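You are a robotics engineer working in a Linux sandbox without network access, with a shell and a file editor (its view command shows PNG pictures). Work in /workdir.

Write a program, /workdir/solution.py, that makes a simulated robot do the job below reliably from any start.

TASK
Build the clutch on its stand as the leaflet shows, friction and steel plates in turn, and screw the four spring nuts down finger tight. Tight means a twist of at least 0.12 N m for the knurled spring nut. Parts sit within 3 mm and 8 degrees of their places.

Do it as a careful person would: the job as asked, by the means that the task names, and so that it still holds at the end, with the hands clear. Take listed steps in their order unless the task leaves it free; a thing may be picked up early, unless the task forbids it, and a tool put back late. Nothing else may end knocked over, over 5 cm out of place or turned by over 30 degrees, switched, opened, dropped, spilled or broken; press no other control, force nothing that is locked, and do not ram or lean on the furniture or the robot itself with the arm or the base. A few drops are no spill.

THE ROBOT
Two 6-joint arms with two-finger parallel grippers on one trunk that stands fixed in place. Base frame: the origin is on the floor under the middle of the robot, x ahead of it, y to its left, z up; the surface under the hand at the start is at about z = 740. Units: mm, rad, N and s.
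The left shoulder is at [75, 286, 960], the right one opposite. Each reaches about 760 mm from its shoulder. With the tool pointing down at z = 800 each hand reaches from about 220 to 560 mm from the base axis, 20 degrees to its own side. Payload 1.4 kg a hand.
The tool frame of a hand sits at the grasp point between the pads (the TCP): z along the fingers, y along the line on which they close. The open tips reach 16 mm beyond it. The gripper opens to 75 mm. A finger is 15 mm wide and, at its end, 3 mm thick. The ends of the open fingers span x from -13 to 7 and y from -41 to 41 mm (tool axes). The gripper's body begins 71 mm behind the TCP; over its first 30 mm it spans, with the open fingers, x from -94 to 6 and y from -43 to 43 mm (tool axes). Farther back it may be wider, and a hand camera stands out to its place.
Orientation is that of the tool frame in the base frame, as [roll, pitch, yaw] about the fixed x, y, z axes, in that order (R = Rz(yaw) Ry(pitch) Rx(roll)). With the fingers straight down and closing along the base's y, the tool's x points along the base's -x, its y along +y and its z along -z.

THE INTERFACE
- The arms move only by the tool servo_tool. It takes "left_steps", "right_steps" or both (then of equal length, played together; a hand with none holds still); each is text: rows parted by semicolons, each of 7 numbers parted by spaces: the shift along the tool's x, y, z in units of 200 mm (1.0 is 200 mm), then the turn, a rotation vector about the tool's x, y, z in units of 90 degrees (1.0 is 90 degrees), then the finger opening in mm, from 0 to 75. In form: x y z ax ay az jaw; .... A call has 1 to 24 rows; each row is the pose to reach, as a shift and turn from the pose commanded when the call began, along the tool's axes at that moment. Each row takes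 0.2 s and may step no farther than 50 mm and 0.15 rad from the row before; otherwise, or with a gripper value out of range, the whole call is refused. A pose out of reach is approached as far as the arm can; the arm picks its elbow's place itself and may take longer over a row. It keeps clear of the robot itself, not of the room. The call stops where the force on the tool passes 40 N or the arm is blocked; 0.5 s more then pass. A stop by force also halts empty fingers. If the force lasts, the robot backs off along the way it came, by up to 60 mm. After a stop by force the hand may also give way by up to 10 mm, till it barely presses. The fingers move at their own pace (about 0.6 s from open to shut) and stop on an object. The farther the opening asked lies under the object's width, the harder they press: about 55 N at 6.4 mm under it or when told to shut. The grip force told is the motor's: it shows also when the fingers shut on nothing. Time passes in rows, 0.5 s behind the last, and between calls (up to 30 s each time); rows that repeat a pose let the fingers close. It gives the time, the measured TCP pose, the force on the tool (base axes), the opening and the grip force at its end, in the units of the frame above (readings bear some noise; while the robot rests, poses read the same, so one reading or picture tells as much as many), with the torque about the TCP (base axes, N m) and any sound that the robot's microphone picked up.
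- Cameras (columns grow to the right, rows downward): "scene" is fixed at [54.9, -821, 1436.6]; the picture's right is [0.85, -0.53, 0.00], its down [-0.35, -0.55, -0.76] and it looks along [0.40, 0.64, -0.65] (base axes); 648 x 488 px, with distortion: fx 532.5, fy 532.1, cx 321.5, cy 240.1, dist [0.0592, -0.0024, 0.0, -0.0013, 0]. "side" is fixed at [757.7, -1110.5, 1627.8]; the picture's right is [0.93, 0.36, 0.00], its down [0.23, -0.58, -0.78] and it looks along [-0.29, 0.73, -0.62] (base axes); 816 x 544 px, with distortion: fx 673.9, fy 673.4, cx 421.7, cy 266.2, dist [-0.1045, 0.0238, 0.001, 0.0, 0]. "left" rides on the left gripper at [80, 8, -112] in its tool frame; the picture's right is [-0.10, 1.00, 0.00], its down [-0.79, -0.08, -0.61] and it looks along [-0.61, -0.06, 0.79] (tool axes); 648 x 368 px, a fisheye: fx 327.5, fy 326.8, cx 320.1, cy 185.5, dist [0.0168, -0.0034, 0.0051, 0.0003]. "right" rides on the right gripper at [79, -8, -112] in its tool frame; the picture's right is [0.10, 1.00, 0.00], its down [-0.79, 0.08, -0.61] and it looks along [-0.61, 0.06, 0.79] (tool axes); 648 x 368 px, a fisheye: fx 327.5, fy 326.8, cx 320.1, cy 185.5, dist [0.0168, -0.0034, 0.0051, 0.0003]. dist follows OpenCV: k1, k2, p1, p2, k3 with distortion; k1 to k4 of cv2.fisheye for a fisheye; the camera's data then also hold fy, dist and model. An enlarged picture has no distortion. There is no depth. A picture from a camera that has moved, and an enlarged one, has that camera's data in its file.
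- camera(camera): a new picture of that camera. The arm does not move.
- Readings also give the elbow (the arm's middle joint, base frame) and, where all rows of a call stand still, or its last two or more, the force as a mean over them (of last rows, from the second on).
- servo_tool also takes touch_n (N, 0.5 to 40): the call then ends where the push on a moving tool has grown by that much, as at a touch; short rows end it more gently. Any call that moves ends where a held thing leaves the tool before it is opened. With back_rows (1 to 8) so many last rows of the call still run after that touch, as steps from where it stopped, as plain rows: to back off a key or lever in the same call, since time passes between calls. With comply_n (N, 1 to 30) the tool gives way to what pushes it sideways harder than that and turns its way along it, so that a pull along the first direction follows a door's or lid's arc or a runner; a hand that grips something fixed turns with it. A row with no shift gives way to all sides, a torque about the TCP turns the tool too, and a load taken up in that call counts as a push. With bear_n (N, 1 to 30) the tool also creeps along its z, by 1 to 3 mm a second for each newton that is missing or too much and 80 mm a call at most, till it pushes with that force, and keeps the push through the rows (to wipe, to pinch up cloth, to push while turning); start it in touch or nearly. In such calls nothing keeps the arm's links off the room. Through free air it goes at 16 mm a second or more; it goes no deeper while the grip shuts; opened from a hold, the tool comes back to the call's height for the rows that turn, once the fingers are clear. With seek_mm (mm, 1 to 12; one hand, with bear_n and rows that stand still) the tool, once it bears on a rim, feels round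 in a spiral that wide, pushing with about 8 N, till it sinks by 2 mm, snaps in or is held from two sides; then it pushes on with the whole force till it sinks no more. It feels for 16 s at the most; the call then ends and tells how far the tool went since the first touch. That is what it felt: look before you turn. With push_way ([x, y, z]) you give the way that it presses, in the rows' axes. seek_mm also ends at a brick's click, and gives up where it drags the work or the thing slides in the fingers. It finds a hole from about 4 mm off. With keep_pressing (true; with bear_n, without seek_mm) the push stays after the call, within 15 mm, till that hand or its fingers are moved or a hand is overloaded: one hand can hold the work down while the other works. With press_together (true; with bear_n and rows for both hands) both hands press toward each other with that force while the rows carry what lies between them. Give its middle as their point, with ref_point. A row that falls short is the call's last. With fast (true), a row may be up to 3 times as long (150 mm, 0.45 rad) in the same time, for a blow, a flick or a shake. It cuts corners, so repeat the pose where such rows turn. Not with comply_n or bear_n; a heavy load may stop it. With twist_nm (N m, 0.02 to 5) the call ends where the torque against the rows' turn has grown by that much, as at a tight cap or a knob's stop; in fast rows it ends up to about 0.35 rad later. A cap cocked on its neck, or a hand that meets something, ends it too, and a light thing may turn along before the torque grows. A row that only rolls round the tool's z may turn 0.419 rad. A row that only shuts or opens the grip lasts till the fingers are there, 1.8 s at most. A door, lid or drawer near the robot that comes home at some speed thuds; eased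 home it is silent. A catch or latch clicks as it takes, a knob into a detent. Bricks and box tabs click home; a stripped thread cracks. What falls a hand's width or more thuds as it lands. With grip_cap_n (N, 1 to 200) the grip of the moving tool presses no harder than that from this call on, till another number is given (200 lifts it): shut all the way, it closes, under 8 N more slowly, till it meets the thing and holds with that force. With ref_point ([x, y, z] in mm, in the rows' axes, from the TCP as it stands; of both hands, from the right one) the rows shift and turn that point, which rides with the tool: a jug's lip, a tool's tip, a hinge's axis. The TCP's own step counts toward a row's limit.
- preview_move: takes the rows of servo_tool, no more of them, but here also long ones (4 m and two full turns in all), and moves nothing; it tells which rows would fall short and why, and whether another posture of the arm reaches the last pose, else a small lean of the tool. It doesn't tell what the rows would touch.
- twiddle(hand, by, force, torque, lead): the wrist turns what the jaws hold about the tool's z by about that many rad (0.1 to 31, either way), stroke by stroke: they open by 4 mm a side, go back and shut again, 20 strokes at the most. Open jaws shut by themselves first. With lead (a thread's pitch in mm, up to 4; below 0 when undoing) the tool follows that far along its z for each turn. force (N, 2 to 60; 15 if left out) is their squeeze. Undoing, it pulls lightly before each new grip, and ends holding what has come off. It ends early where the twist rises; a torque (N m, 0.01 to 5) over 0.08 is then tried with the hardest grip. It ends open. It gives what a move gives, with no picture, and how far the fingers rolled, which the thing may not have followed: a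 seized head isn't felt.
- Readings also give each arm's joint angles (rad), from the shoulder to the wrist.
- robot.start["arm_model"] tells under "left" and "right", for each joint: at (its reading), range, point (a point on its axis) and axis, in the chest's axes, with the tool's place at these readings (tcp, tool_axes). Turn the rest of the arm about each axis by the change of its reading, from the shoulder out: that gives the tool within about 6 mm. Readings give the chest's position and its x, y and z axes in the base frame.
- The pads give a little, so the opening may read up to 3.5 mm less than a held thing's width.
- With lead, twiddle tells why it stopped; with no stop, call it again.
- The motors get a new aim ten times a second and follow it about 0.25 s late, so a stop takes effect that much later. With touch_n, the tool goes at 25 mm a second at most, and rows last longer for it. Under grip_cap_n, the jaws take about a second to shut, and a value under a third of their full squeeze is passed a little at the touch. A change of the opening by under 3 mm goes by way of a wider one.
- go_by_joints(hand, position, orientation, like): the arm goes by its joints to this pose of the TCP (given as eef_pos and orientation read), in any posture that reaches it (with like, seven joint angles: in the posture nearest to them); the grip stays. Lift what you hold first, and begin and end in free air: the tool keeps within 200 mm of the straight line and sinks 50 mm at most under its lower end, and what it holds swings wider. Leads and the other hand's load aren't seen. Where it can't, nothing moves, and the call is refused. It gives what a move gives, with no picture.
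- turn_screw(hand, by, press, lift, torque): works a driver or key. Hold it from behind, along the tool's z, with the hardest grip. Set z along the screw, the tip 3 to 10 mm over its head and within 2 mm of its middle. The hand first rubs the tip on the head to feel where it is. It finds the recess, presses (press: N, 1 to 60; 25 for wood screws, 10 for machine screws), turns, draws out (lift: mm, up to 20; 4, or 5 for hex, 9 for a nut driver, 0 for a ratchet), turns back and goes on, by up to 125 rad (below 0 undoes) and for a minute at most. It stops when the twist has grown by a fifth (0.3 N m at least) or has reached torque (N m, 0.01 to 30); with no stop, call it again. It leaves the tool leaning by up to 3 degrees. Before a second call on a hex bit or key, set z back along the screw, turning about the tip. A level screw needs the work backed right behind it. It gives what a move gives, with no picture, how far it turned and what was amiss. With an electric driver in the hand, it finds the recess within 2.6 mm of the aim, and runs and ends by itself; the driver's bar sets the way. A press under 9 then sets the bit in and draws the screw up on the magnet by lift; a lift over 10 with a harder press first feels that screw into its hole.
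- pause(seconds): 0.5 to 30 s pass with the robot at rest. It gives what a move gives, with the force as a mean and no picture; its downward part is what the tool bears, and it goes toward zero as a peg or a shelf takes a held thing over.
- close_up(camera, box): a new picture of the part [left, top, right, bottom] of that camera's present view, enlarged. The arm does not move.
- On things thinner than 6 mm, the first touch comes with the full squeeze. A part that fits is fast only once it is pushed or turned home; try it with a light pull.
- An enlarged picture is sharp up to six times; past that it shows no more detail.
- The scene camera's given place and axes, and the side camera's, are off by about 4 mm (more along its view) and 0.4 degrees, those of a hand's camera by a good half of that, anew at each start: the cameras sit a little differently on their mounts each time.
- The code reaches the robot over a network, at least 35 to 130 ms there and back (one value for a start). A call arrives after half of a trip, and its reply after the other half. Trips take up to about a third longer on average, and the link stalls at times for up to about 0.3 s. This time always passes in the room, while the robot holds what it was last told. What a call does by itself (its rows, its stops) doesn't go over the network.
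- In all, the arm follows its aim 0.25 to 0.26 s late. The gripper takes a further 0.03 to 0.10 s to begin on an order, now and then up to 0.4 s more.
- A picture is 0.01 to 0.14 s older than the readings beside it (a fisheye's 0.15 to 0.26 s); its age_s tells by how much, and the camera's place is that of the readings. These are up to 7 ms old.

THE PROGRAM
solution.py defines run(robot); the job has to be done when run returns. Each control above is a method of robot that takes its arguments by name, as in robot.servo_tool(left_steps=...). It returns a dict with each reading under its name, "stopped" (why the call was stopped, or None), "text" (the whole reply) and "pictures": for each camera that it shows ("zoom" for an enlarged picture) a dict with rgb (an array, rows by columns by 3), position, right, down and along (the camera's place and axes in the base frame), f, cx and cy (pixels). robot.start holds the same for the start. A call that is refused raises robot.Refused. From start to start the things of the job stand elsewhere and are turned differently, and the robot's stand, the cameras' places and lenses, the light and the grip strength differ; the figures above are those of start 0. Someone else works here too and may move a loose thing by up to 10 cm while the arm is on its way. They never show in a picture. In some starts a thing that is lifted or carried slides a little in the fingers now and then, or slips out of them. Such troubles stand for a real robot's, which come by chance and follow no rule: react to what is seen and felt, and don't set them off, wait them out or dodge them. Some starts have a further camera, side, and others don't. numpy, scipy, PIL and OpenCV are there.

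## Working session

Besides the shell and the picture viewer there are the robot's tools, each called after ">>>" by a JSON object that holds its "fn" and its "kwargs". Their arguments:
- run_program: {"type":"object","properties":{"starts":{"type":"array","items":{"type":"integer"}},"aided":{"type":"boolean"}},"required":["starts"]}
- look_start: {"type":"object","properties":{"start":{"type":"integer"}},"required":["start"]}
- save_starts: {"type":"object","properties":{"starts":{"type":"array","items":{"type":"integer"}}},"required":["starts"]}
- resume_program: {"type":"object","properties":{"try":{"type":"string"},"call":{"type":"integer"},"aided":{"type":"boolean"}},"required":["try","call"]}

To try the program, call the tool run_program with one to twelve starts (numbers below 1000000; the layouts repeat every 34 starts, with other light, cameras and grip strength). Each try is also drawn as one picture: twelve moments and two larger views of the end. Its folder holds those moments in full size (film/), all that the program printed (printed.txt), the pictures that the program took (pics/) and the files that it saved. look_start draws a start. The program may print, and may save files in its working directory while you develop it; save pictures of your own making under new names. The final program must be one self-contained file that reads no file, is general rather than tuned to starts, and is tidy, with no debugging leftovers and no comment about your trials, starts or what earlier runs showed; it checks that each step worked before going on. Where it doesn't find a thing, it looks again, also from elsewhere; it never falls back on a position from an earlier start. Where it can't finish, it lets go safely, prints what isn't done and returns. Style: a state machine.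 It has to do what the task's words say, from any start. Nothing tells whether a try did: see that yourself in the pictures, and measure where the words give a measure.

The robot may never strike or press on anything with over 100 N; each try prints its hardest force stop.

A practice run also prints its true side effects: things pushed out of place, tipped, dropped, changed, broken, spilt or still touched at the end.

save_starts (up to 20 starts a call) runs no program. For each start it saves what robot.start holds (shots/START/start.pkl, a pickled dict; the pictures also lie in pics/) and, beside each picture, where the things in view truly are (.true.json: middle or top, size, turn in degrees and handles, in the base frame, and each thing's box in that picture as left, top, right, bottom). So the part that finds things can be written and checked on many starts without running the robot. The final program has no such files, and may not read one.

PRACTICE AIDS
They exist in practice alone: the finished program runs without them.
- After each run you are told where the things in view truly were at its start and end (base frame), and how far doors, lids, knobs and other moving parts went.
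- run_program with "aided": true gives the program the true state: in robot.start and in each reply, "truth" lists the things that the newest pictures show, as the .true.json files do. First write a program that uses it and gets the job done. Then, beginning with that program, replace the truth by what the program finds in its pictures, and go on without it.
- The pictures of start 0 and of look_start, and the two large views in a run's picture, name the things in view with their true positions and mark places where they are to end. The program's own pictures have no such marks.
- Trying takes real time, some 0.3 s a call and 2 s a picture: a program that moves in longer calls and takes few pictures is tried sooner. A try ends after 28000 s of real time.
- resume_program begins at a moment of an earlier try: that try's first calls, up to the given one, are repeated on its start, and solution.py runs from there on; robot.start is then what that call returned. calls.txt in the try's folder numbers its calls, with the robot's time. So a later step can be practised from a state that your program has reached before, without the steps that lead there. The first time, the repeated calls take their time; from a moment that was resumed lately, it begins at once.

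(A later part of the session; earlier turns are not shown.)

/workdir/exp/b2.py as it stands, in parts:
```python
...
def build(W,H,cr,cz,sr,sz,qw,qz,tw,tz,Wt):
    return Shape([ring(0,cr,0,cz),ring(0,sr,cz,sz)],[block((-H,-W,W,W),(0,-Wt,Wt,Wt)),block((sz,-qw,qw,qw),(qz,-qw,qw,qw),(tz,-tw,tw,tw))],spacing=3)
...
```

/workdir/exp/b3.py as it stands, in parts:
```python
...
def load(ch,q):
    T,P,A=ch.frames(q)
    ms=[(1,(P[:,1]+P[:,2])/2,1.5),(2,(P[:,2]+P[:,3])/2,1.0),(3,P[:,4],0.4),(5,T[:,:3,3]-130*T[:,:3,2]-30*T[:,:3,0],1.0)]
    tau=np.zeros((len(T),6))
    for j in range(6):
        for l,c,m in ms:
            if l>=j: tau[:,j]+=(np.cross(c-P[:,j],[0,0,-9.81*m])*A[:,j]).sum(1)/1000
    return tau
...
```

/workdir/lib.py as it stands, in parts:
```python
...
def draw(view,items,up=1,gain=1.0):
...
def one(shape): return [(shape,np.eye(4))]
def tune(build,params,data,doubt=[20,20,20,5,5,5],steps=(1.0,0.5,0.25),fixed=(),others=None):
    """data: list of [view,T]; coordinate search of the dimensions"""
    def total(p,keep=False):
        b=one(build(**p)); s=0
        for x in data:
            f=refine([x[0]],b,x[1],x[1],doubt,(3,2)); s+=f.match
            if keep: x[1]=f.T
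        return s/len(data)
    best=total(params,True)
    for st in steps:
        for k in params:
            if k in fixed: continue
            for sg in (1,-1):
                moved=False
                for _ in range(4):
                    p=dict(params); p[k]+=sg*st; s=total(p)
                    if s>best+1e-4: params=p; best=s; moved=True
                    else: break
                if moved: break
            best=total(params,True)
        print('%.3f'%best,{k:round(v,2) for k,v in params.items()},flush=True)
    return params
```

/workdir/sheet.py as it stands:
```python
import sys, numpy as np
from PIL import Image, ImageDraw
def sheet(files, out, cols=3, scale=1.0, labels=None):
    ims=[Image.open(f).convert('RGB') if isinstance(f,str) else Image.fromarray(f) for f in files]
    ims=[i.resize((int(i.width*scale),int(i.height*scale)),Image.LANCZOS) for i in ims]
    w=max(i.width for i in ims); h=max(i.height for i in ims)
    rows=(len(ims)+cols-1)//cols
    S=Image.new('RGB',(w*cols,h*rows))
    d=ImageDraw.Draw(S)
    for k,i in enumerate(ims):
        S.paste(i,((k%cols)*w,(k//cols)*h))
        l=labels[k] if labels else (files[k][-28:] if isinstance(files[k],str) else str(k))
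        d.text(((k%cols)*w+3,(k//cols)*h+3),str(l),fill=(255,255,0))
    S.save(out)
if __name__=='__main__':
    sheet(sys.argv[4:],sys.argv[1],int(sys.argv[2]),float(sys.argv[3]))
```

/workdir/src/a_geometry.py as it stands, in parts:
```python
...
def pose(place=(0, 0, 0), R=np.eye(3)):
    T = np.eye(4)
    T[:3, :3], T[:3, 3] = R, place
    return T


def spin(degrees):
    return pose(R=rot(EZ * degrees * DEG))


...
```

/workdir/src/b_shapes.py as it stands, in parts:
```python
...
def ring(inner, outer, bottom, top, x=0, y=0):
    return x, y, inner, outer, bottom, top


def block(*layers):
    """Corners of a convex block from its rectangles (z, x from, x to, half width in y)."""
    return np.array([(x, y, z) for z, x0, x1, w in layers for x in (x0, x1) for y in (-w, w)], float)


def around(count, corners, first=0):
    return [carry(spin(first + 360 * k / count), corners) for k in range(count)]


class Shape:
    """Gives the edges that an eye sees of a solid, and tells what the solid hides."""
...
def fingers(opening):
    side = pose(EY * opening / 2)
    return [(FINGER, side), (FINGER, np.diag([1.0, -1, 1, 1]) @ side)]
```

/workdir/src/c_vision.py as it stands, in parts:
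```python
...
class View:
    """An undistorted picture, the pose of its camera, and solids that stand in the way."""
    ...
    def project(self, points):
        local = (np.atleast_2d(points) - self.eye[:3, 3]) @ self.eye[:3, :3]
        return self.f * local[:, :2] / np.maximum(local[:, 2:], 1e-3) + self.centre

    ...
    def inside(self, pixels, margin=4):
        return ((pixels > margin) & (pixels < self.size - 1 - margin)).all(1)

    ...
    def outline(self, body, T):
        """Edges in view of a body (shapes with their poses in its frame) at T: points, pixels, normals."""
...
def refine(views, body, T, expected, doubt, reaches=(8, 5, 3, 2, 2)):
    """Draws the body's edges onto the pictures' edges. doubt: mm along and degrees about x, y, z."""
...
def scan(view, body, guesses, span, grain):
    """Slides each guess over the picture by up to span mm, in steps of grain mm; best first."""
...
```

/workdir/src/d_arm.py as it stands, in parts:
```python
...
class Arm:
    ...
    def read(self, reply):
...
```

View /workdir/v/a.png

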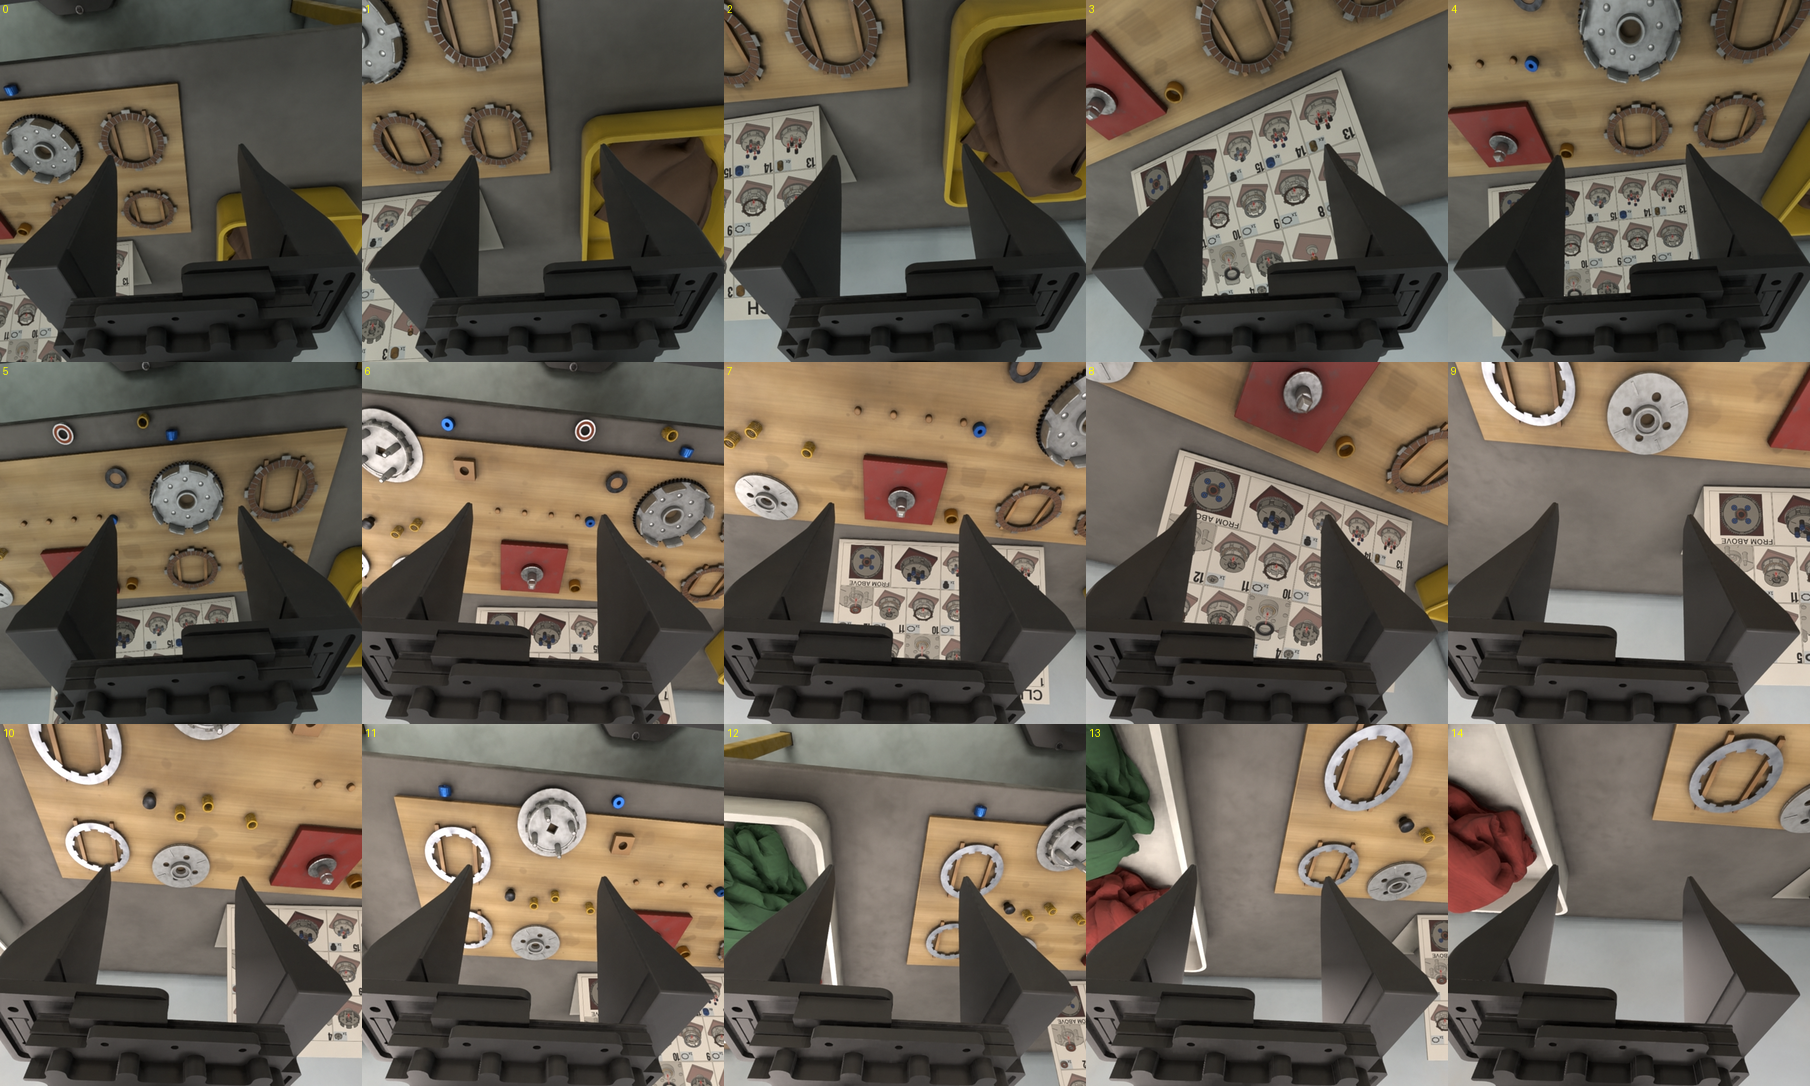

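View /workdir/v/b.png

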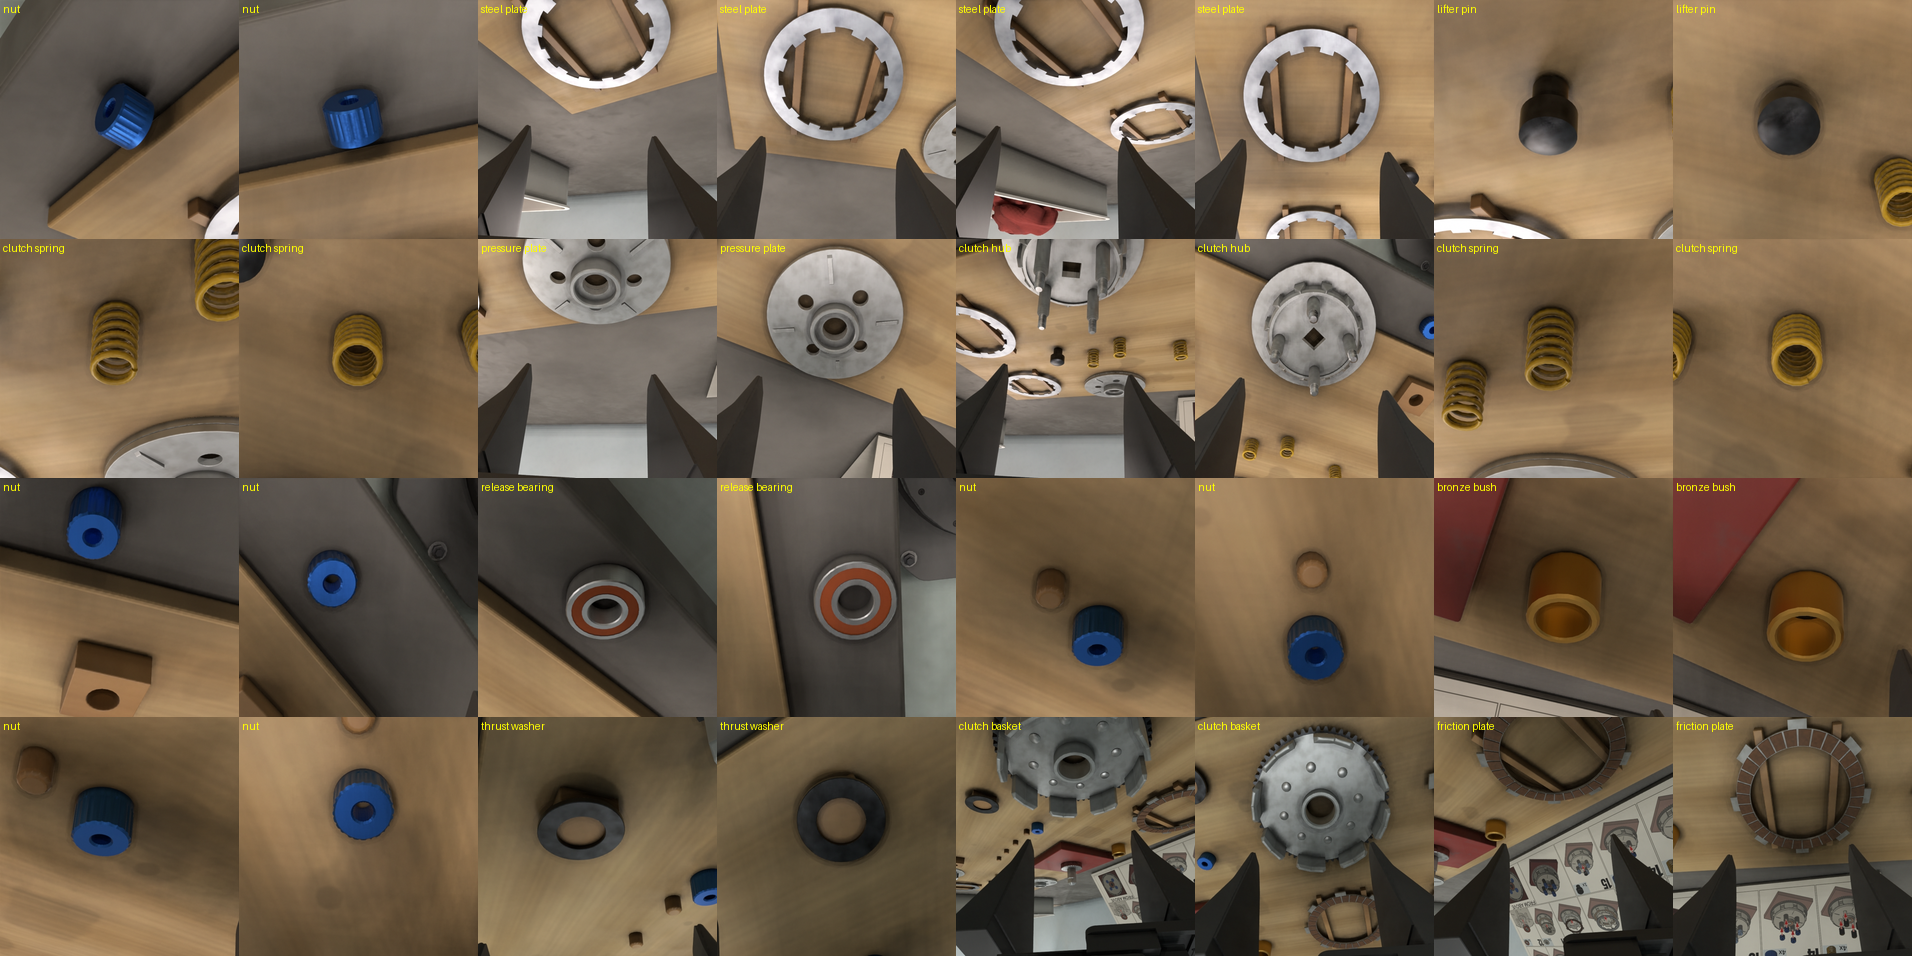

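```bash
cd /workdir && cat > exp/shapes0.py <<'EOF'
def basket(gr=57,gz=6,fz=8,br=16,bi=12.5,bz=18,fi=50.5,fo=54,sw=7,ft=29,ch=3,cw=2):
    def fing(z,less):
        out=[]
        for r in (fi,fo):
            a=np.pi/8-np.arcsin((sw+less)/r); out+=[(r*np.cos(a),s*r*np.sin(a),z) for s in(-1,1)]
        return out
    half=lambda s:None
    blocks=around(8,np.array(fing(fz,0)+fing(ft-ch,0)+fing(ft,cw)),22.5)
    return Shape([ring(0,gr,0,gz),ring(bi,br,fz,bz)],blocks,circles=[(0,0,fo,fz)],spacing=2.5)
def hub(fr=49.75,fz=3,dr=34,di=31,dz=19,wz=16.5,tr=38.3,tw=4,tz=15,sq=6.5,px=19,pr=4.5,pz=41,sr=3,sz=53):
    posts=[ring(0,r,z0,z1,sx*px,sy*px) for sx in(-1,1) for sy in(-1,1) for r,z0,z1 in((pr,wz,pz),(sr,pz+1.5,sz))]
    teeth=around(12,block((fz,dr-1,tr,tw),(tz,dr-1,tr,tw),(dz,dr-1,dr+1,0.3)))
    sqr=around(4,np.array([(sq,-sq,wz),(sq,sq,wz)]))
    return Shape([ring(0,fr,0,fz),ring(di,dr,fz,dz),ring(0,di,fz,wz)]+posts,teeth,lines=sqr,spacing=2.5)
def friction(ro=49.75,ri=39.5,t=3,tr=55,tw=6,t0=0.5,t1=2.5):
    return Shape([ring(ri,ro,0,t)],around(8,block((t0,ro-1,tr,tw),(t1,ro-1,tr,tw))),spacing=2)
def steel(ro=49.5,ri=39.5,t=2,tr=35.5,w0=3.7,w1=4.7):
    tooth=np.array([(r,s*w,z) for r,w in((tr,w0),(ri+0.3,w1)) for s in(-1,1) for z in(0,t)])
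    return Shape([ring(ri,ro,0,t)],around(12,tooth,15),spacing=2)
def pressure(ro=49.5,dz=7,br=17.5,bi=14.5,bz=17,rz=12,cr=9,hx=18.9,hr=5.5,r0=31,r1=46,rw=1.5,rh=2):
    holes=[(sx*hx,sy*hx,hr,dz) for sx in(-1,1) for sy in(-1,1)]
    ribs=around(4,block((dz,r0,r1,rw),(dz+rh,r0,r1,rw)))
    return Shape([ring(cr,ro,0,dz),ring(bi,br,dz,bz),ring(cr,bi,dz,rz)],ribs,holes,spacing=2)
def bush(ro=12,ri=8.85,h=18): return Shape([ring(ri,ro,0,h)],spacing=1)
def washer(ro=16,ri=8.8,h=2): return Shape([ring(ri,ro,0,h)],spacing=1)
def bearing(ro=14,ri=6,h=8,a=8,b=12): return Shape([ring(ri,ro,0,h)],circles=[(0,0,r,z) for r in(a,b) for z in(0,h)],spacing=1)
def spring(ro=7.3,ri=5.5,h=20): return Shape([ring(ri,ro,0,h)],spacing=0.8)
def nut(ro=8,ri=3.0,h=12): return Shape([ring(ri,ro,0,h)],spacing=0.8)
def pin(sr=5.5,sz=10,ro=9,hz=18): return Shape([ring(0,sr,0,sz),ring(0,ro,sz,hz)],spacing=0.8)
B={'clutch basket':(basket,45,29),'clutch hub':(hub,90,53),'friction plate':(friction,45,3),'steel plate':(steel,30,2),'pressure plate':(pressure,90,17),'bronze bush':(bush,0,18),'thrust washer':(washer,0,2),'release bearing':(bearing,0,8),'clutch spring':(spring,0,20),'nut':(nut,0,12),'lifter pin':(pin,0,20)}
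EOF
cat > exp/b7.py <<'EOF'
import sys; sys.path.insert(0,'/workdir')
from lib import *
import inspect
exec(open('exp/shapes0.py').read())
def gather(name,runs=('009_start0','009_start5')):
    fn,per,h=B[name]; b=one(fn()); data=[]
    for run in runs:
        for x in pickle.load(open(f'runs/{run}/g1.pkl','rb'))['D']:
            if x['tag']!=name or (x['t'] and x['t']['tilt']): continue
            v=View(x['pic'],x['eye'],[(s,x['tool']@T) for s,T in fingers(x['opening'])])
            c=x['c']-[0,0,h/2]
            if not v.inside(v.project(c),40)[0]: continue
            G=[pose(c)@spin(y) for y in (np.arange(0,per,3) if per else [0])]
            fs=[refine([v],b,s.T,s.T,[20,20,6,1,1,10],(12,8,5,3,2,2)) for s in scan(v,b,G,20,1.0 if per else 0.5)[:3]]
            if not fs: continue
            f=max(fs,key=lambda f:f.match); data.append([v,f.T,f.match,c])
    return data
if __name__=='__main__':
    ims=[]
    for name in sys.argv[1:]:
        data=gather(name); fn=B[name][0]
        print(name,[('%.2f'%d[2],(d[1][:3,3]-d[3]).round().tolist()) for d in data])
        data=sorted(data,key=lambda d:-d[2])[:max(4,len(data)*2//3)][:8]
        p={k:v.default for k,v in inspect.signature(fn).parameters.items()}
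        big=B[name][1]
        p=tune(fn,p,data,[20,20,6,1,1,10],steps=(1,.5,.25) if big else (.5,.25,.1),fixed=['ro','fr','fi'])
        for d in data[:2]:
            im=draw(d[0],[(one(fn(**p)),d[1])],2,1.25); px=d[0].outline(one(fn(**p)),d[1])[1]*2; c=(px.min(0)+px.max(0))/2; r=min(647,int(np.ptp(px,axis=0).max()/2+15)); c=np.clip(c,r,1295-r).astype(int)
            ims.append(cv2.resize(im[c[1]-r:c[1]+r,c[0]-r:c[0]+r],(800,800) if big else (400,400),interpolation=cv2.INTER_AREA))
    sheet(ims,'v/a.png',2 if big else 4,1)
EOF
python3 exp/b7.py 'clutch basket' 'clutch hub'
```

```text
clutch basket [('0.23', [-6.0, 3.0, -2.0]), ('0.24', [-6.0, 7.0, -3.0]), ('0.31', [8.0, 4.0, 1.0]), ('0.27', [7.0, 5.0, 2.0])]
0.318 {'gr': 58, 'gz': 5, 'fz': 8, 'br': 16, 'bi': 13.5, 'bz': 18, 'fi': 50.5, 'fo': 54, 'sw': 7, 'ft': 29, 'ch': 4, 'cw': 3}
0.339 {'gr': 58, 'gz': 5, 'fz': 8, 'br': 15.5, 'bi': 13.0, 'bz': 18, 'fi': 50.5, 'fo': 54, 'sw': 7, 'ft': 29.5, 'ch': 4, 'cw': 3}
0.350 {'gr': 58, 'gz': 5, 'fz': 8, 'br': 15.5, 'bi': 13.25, 'bz': 18, 'fi': 50.5, 'fo': 54, 'sw': 6.75, 'ft': 29.25, 'ch': 3.75, 'cw': 3.25}
clutch hub [('0.33', [-1.0, -3.0, -5.0]), ('0.36', [-4.0, -3.0, -4.0]), ('0.32', [12.0, -0.0, 1.0]), ('0.35', [8.0, 1.0, 1.0])]
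0.400 {'fr': 49.75, 'fz': 4, 'dr': 34, 'di': 32, 'dz': 19, 'wz': 16.5, 'tr': 38.3, 'tw': 4, 'tz': 15, 'sq': 6.5, 'px': 19, 'pr': 4.5, 'pz': 41, 'sr': 3, 'sz': 53}
0.410 {'fr': 49.75, 'fz': 4, 'dr': 34, 'di': 32, 'dz': 18.5, 'wz': 16.5, 'tr': 38.3, 'tw': 4, 'tz': 15, 'sq': 6.5, 'px': 19, 'pr': 4.5, 'pz': 41, 'sr': 3, 'sz': 52.5}
0.450 {'fr': 49.75, 'fz': 3.75, 'dr': 34, 'di': 32, 'dz': 18.5, 'wz': 16.5, 'tr': 38.3, 'tw': 3.75, 'tz': 14.75, 'sq': 6.5, 'px': 18.75, 'pr': 4.5, 'pz': 40.75, 'sr': 3, 'sz': 52.25}
```

View /workdir/v/a.png

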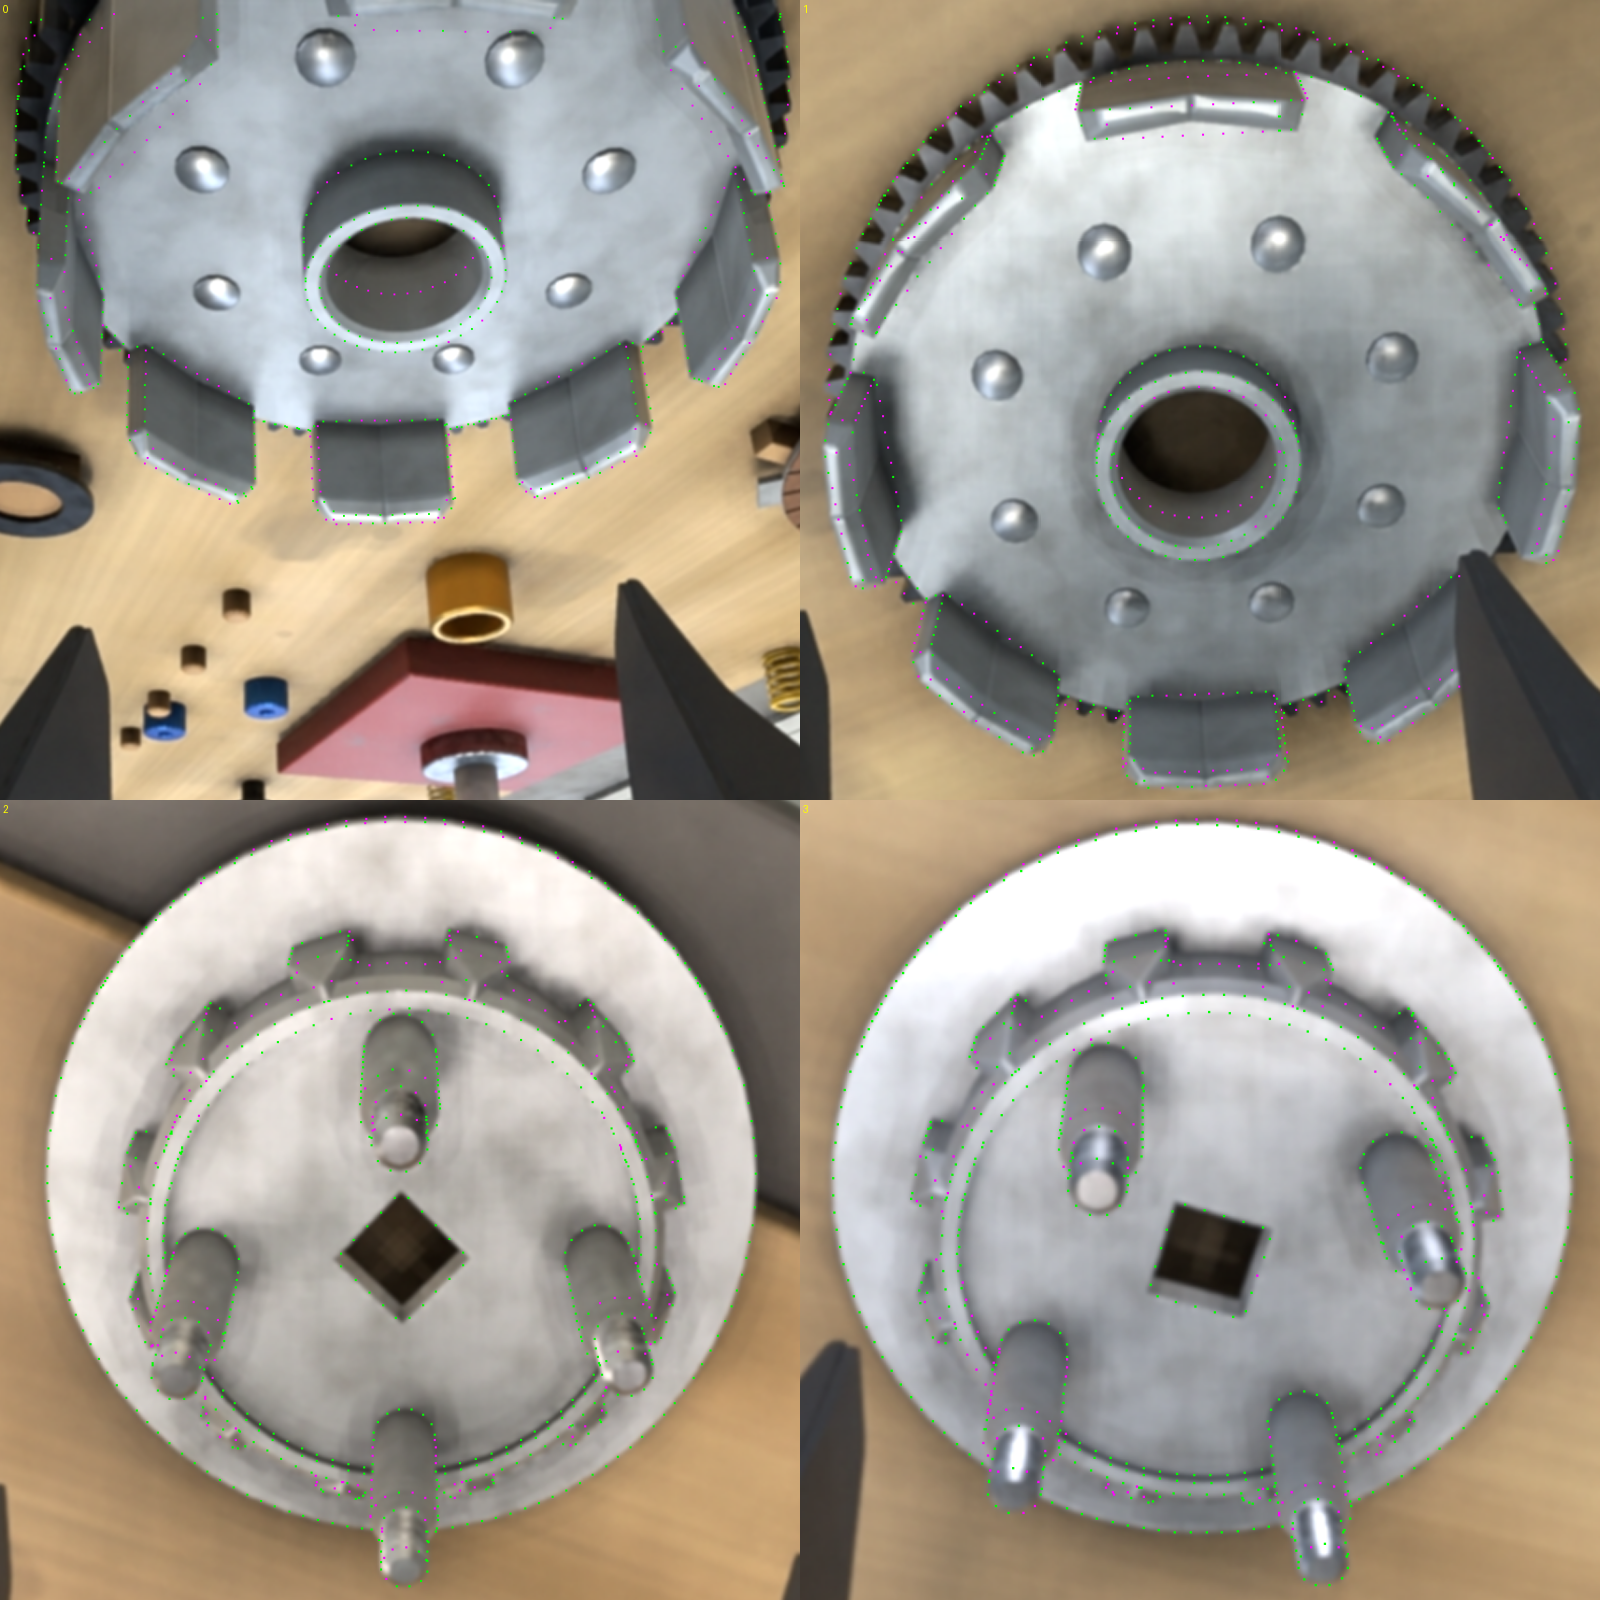

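```bash
cd /workdir && python3 - <<'EOF'
s=open('exp/shapes0.py').read()
a=s.index('def basket'); b=s.index('def hub')
s=s[:a]+'''def basket(gr=58,gz=5,fz=8,fl=53.5,br=15.75,bi=13.0,bz=18,mi=51.3,mo=55,ei=48.6,eo=52,ew=13.7,ft=29,ch=3.5,cw=2.5,ci=1.5,rv=32.3,rr=3.9):
    def half(s):
        return np.array([(x,s*y,z) for z,cut,thin in((fz,0,0),(ft-ch,0,0),(ft,cw,ci)) for x,y in((mi+thin,0),(mo,0),(ei+thin+cut*0.2,ew-cut),(eo+cut*0.2,ew+0.7-cut))])
    blocks=around(8,half(1),22.5)+around(8,half(-1),22.5)
    riv=[(rv*np.cos(a),rv*np.sin(a),rr,fz+0.5) for a in np.arange(8)*np.pi/4]
    return Shape([ring(bi,gr,0,gz),ring(bi,br,gz,bz),ring(br,fl,gz,fz)],blocks,riv,spacing=2.5)
'''+s[b:]
s=s.replace("fz=3,dr=34,di=31,dz=19,wz=16.5,tr=38.3,tw=4,tz=15,sq=6.5,px=19,pr=4.5,pz=41,sr=3,sz=53","fz=3.75,dr=34,di=32,dz=18.5,wz=16.5,tr=38.3,tw=3.75,tz=14.75,sq=6.5,px=18.75,pr=4.5,pz=40.75,sr=3,sz=52.25")
open('exp/shapes0.py','w').write(s)
EOF
sed -i "s/fixed=\['ro','fr','fi'\]/fixed=['ro','fr','gr']/; s/for d in data\[:2\]/for d in data[:1]/" exp/b7.py; python3 exp/b7.py 'clutch basket' 'friction plate' 'steel plate' 'pressure plate'
```

```text
clutch basket [('0.19', [-3.0, 2.0, -4.0]), ('0.26', [-6.0, 6.0, -4.0]), ('0.33', [8.0, 4.0, 1.0]), ('0.29', [7.0, 5.0, 2.0])]
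0.327 {'gr': 58, 'gz': 5, 'fz': 8, 'fl': 53.5, 'br': 15.75, 'bi': 13.0, 'bz': 18, 'mi': 50.3, 'mo': 54, 'ei': 48.6, 'eo': 52, 'ew': 12.7, 'ft': 29, 'ch': 2.5, 'cw': 1.5, 'ci': 0.5, 'rv': 32.3, 'rr': 3.9}
0.373 {'gr': 58, 'gz': 5, 'fz': 8, 'fl': 54.0, 'br': 15.75, 'bi': 13.0, 'bz': 18, 'mi': 50.3, 'mo': 54, 'ei': 48.6, 'eo': 52.5, 'ew': 13.2, 'ft': 28.5, 'ch': 2.5, 'cw': 2.5, 'ci': 1.5, 'rv': 32.3, 'rr': 3.9}
0.391 {'gr': 58, 'gz': 5.25, 'fz': 8, 'fl': 54.0, 'br': 15.75, 'bi': 13.25, 'bz': 18, 'mi': 50.55, 'mo': 54.25, 'ei': 48.85, 'eo': 52.25, 'ew': 13.2, 'ft': 28.5, 'ch': 2.5, 'cw': 2.5, 'ci': 1.5, 'rv': 32.55, 'rr': 3.9}
friction plate [('0.41', [-3.0, 3.0, -4.0]), ('0.47', [-2.0, 7.0, -6.0]), ('0.43', [-3.0, 6.0, -4.0]), ('0.45', [-4.0, 10.0, -7.0]), ('0.45', [10.0, 4.0, -2.0]), ('0.52', [9.0, 4.0, -1.0]), ('0.45', [11.0, 4.0, -2.0]), ('0.50', [10.0, 5.0, -1.0])]Traceback (most recent call last):
  File "/workdir/exp/b7.py", line 26, in <module>
    p=tune(fn,p,data,[20,20,6,1,1,10],steps=(1,.5,.25) if big else (.5,.25,.1),fixed=['ro','fr','gr'])
  File "/workdir/lib.py", line 34, in tune
    p=dict(params); p[k]+=sg*st; s=total(p)
                                   ~~~~~^^^
  File "/workdir/lib.py", line 22, in total
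    b=one(build(**p)); s=0
          ~~~~~^^^^^
  File "<string>", line 13, in friction
  File "/workdir/src/b_shapes.py", line 31, in __init__
    hull = ConvexHull(corners)
  File "scipy/spatial/_qhull.pyx", line 2492, in scipy.spatial._qhull.ConvexHull.__init__
  File "scipy/spatial/_qhull.pyx", line 356, in scipy.spatial._qhull._Qhull.__init__
scipy.spatial._qhull.QhullError: QH6154 Qhull precision error: Initial simplex is flat (facet 1 is coplanar with the interior point)

While executing:  | qhull i Qt
Options selected for Qhull 2020.2.r 2020/08/31:
  run-id 1250149543  incidence  Qtriangulate  _pre-merge  _zero-centrum
  _max-width 12  Error-roundoff 5.5e-14  _one-merge 3.8e-13
  _near-inside 1.9e-12  Visible-distance 1.1e-13  U-max-coplanar 1.1e-13
  Width-outside 2.2e-13  _wide-facet 6.6e-13  _maxoutside 4.4e-13

The input to qhull appears to be less than 3 dimensional, or a
computation has overflowed.

Qhull could not construct a clearly convex simplex from points:
- p3(v4):    55     6   2.5
- p1(v3):    49     6   2.5
- p2(v2):    55    -6   2.5
- p0(v1):    49    -6   2.5

The center point is coplanar with a facet, or a vertex is coplanar
with a neighboring facet.  The maximum round off error for
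computing distances is 5.5e-14.  The center point, facets and distances
to the center point are as follows:

center point    51.88        0      2.5

facet p1 p2 p0 distance=    0
facet p3 p2 p0 distance=    0
facet p3 p1 p0 distance=    0
facet p3 p1 p2 distance=    0

These points either have a maximum or minimum x-coordinate, or
they maximize the determinant for k coordinates.  Trial points
are first selected from points that maximize a coordinate.

The min and max coordinates for each dimension are:
  0:     48.75        55  difference= 6.25
  1:        -6         6  difference=   12
  2:       2.5       2.5  difference=    0

If the input should be full dimensional, you have several options that
may determine an initial simplex:
  - use 'QJ'  to joggle the input and make it full dimensional
  - use 'QbB' to scale the points to the unit cube
  - use 'QR0' to randomly rotate the input for different maximum points
  - use 'Qs'  to search all points for the initial simplex
  - use 'En'  to specify a maximum roundoff error less than 5.5e-14.
  - trace execution with 'T3' to see the determinant for each point.

If the input is lower dimensional:
  - use 'QJ' to joggle the input and make it full dimensional
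  - use 'Qbk:0Bk:0' to delete coordinate k from the input.  You should
    pick the coordinate with the least range.  The hull will have the
    correct topology.
  - determine the flat containing the points, rotate the points
    into a coordinate plane, and delete the other coordinates.
  - add one or more points to make the input full dimensional.
```

View /workdir/v/a.png

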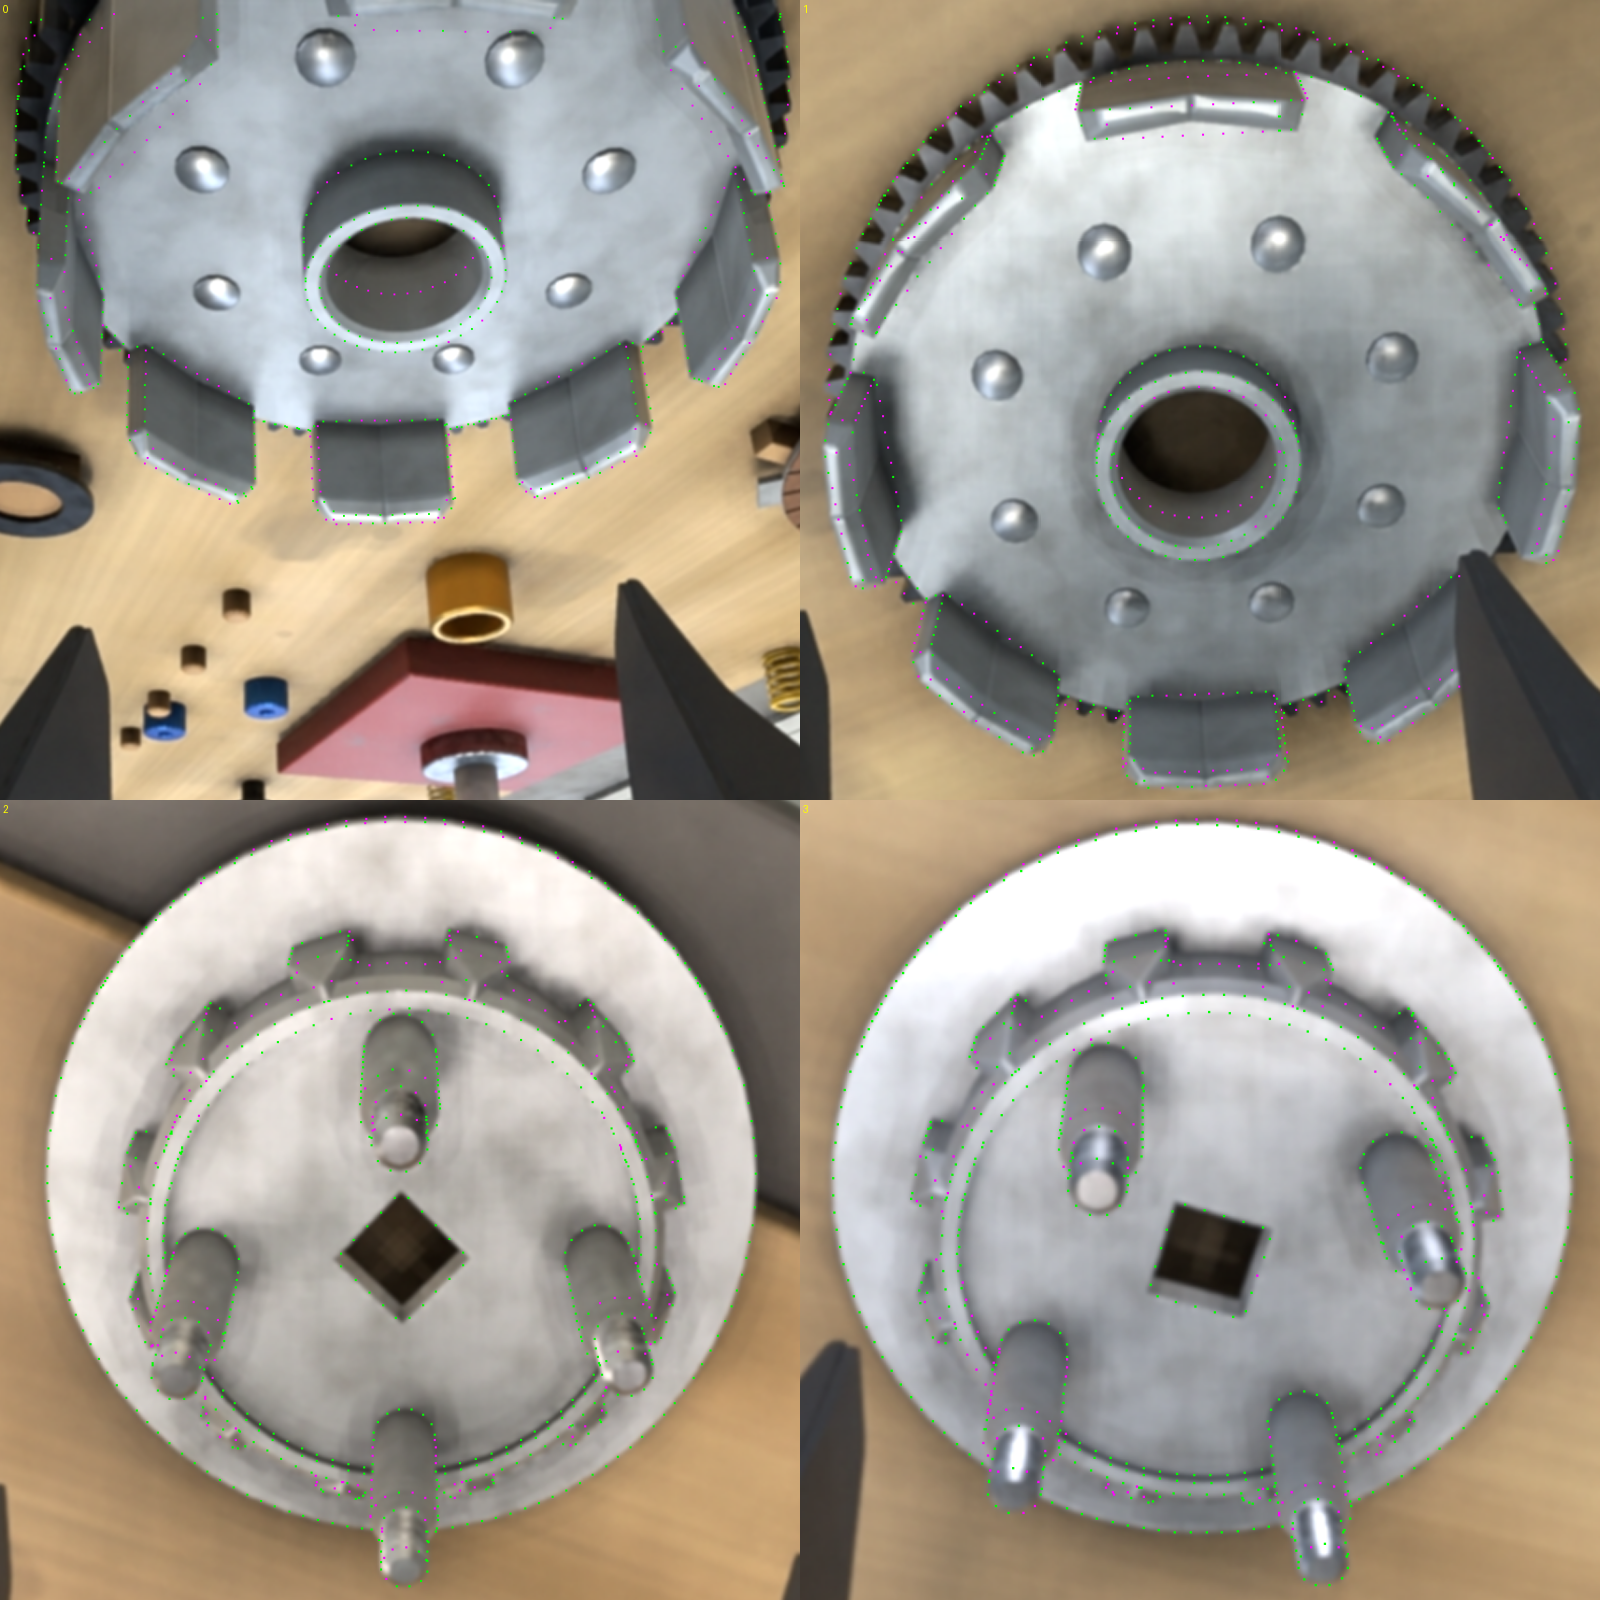

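```bash
cd /workdir && python3 - <<'EOF'
s=open('lib.py').read()
s=s.replace("        b=one(build(**p)); s=0\n","        try: b=one(build(**p)); s=0\n        except Exception: return 0\n")
s=s.replace("        print('%.3f'%best,","    print('%.3f'%best,")
open('lib.py','w').write(s)
s=open('exp/shapes0.py').read()
s=s.replace("gr=58,gz=5,fz=8,fl=53.5,br=15.75,bi=13.0,bz=18,mi=51.3,mo=55,ei=48.6,eo=52,ew=13.7,ft=29,ch=3.5,cw=2.5,ci=1.5,rv=32.3,rr=3.9","gr=58,gz=5.25,fz=8,fl=54,br=15.75,bi=13.25,bz=18,mi=50.55,mo=54.25,ei=48.85,eo=52.25,ew=13.2,ft=28.5,ch=2.5,cw=2.5,ci=1.5,rv=32.55,rr=3.9")
open('exp/shapes0.py','w').write(s)
EOF
sed -i 's/(800,800) if big else (400,400)/(640,640) if big else (400,400)/; s/2 if big else 4/3 if big else 4/' exp/b7.py
rm v/a.png; python3 exp/b7.py 'friction plate' 'steel plate' 'pressure plate' 2>&1 | cut -c1-330; cp v/a.png v/b.png;  sed -i "s/for d in data\[:1\]/for d in data[:2]/" exp/b7.py; python3 exp/b7.py 'bronze bush' 'thrust washer' 'release bearing' 'clutch spring' nut 'lifter pin' 2>&1 | cut -c1-330
```

```text
friction plate [('0.41', [-3.0, 3.0, -4.0]), ('0.47', [-2.0, 7.0, -6.0]), ('0.43', [-3.0, 6.0, -4.0]), ('0.45', [-4.0, 10.0, -7.0]), ('0.45', [10.0, 4.0, -2.0]), ('0.52', [9.0, 4.0, -1.0]), ('0.45', [11.0, 4.0, -2.0]), ('0.50', [10.0, 5.0, -1.0])]
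0.499 {'ro': 49.75, 'ri': 40.0, 't': 3, 'tr': 55.25, 'tw': 6, 't0': 2.0, 't1': 2.5}
steel plate [('0.37', [1.0, -2.0, -3.0]), ('0.36', [1.0, -2.0, -2.0]), ('0.38', [-1.0, -4.0, -3.0]), ('0.41', [-2.0, -3.0, -3.0]), ('0.21', [8.0, -1.0, 4.0]), ('0.36', [11.0, -0.0, 0.0]), ('0.10', [5.0, 3.0, -1.0]), ('0.37', [10.0, -1.0, 0.0])]
0.591 {'ro': 49.5, 'ri': 39.5, 't': 0.5, 'tr': 36.5, 'w0': 4.95, 'w1': 4.2}
pressure plate [('0.42', [1.0, -1.0, -5.0]), ('0.41', [1.0, -1.0, -5.0]), ('0.17', [5.0, 2.0, 4.0]), ('0.43', [9.0, 1.0, -1.0])]
0.384 {'ro': 49.5, 'dz': 7, 'br': 17.5, 'bi': 15.0, 'bz': 17, 'rz': 12.25, 'cr': 9, 'hx': 18.9, 'hr': 5.25, 'r0': 30.25, 'r1': 46.75, 'rw': 1.25, 'rh': 1.0}
bronze bush [('0.35', [-1.0, 3.0, -3.0]), ('0.35', [-0.0, 5.0, 1.0])]
0.360 {'ro': 12, 'ri': 8.95, 'h': 18.5}
thrust washer [('0.38', [-6.0, 0.0, -3.0]), ('0.35', [-5.0, 4.0, -6.0])]
0.445 {'ro': 16, 'ri': 9.05, 'h': 1.9}
release bearing [('0.28', [-3.0, 3.0, -5.0]), ('0.40', [-6.0, -0.0, -3.0])]
0.471 {'ro': 14, 'ri': 6.4, 'h': 7.8, 'a': 8.25, 'b': 12.1}
clutch spring [('0.29', [4.0, -3.0, -6.0]), ('0.37', [-2.0, -2.0, -6.0]), ('0.30', [3.0, -2.0, -7.0]), ('0.38', [-3.0, -0.0, -6.0]), ('0.22', [8.0, 4.0, 5.0])]
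0.360 {'ro': 7.3, 'ri': 5.15, 'h': 19.65}
nut [('0.14', [0.0, 1.0, -8.0]), ('0.14', [-6.0, -1.0, 3.0]), ('0.11', [-0.0, -7.0, -9.0]), ('0.29', [2.0, -8.0, -10.0]), ('0.21', [6.0, 14.0, -3.0]), ('0.10', [4.0, 10.0, 5.0]), ('0.27', [-1.0, -6.0, -5.0]), ('0.34', [-4.0, -7.0, -7.0]), ('0.12', [3.0, -7.0, -2.0]), ('0.13', [1.0, -10.0, -0.0]), ('0.31', [6.0, -4.0, -7.0]), ('0
0.322 {'ro': 8, 'ri': 2.6, 'h': 11.85}
lifter pin [('0.46', [0.0, -2.0, -2.0]), ('0.36', [-2.0, -3.0, -2.0]), ('0.40', [9.0, 2.0, 4.0]), ('0.55', [7.0, 2.0, -1.0])]
0.484 {'sr': 5.65, 'sz': 10.1, 'ro': 9, 'hz': 18.2}
```

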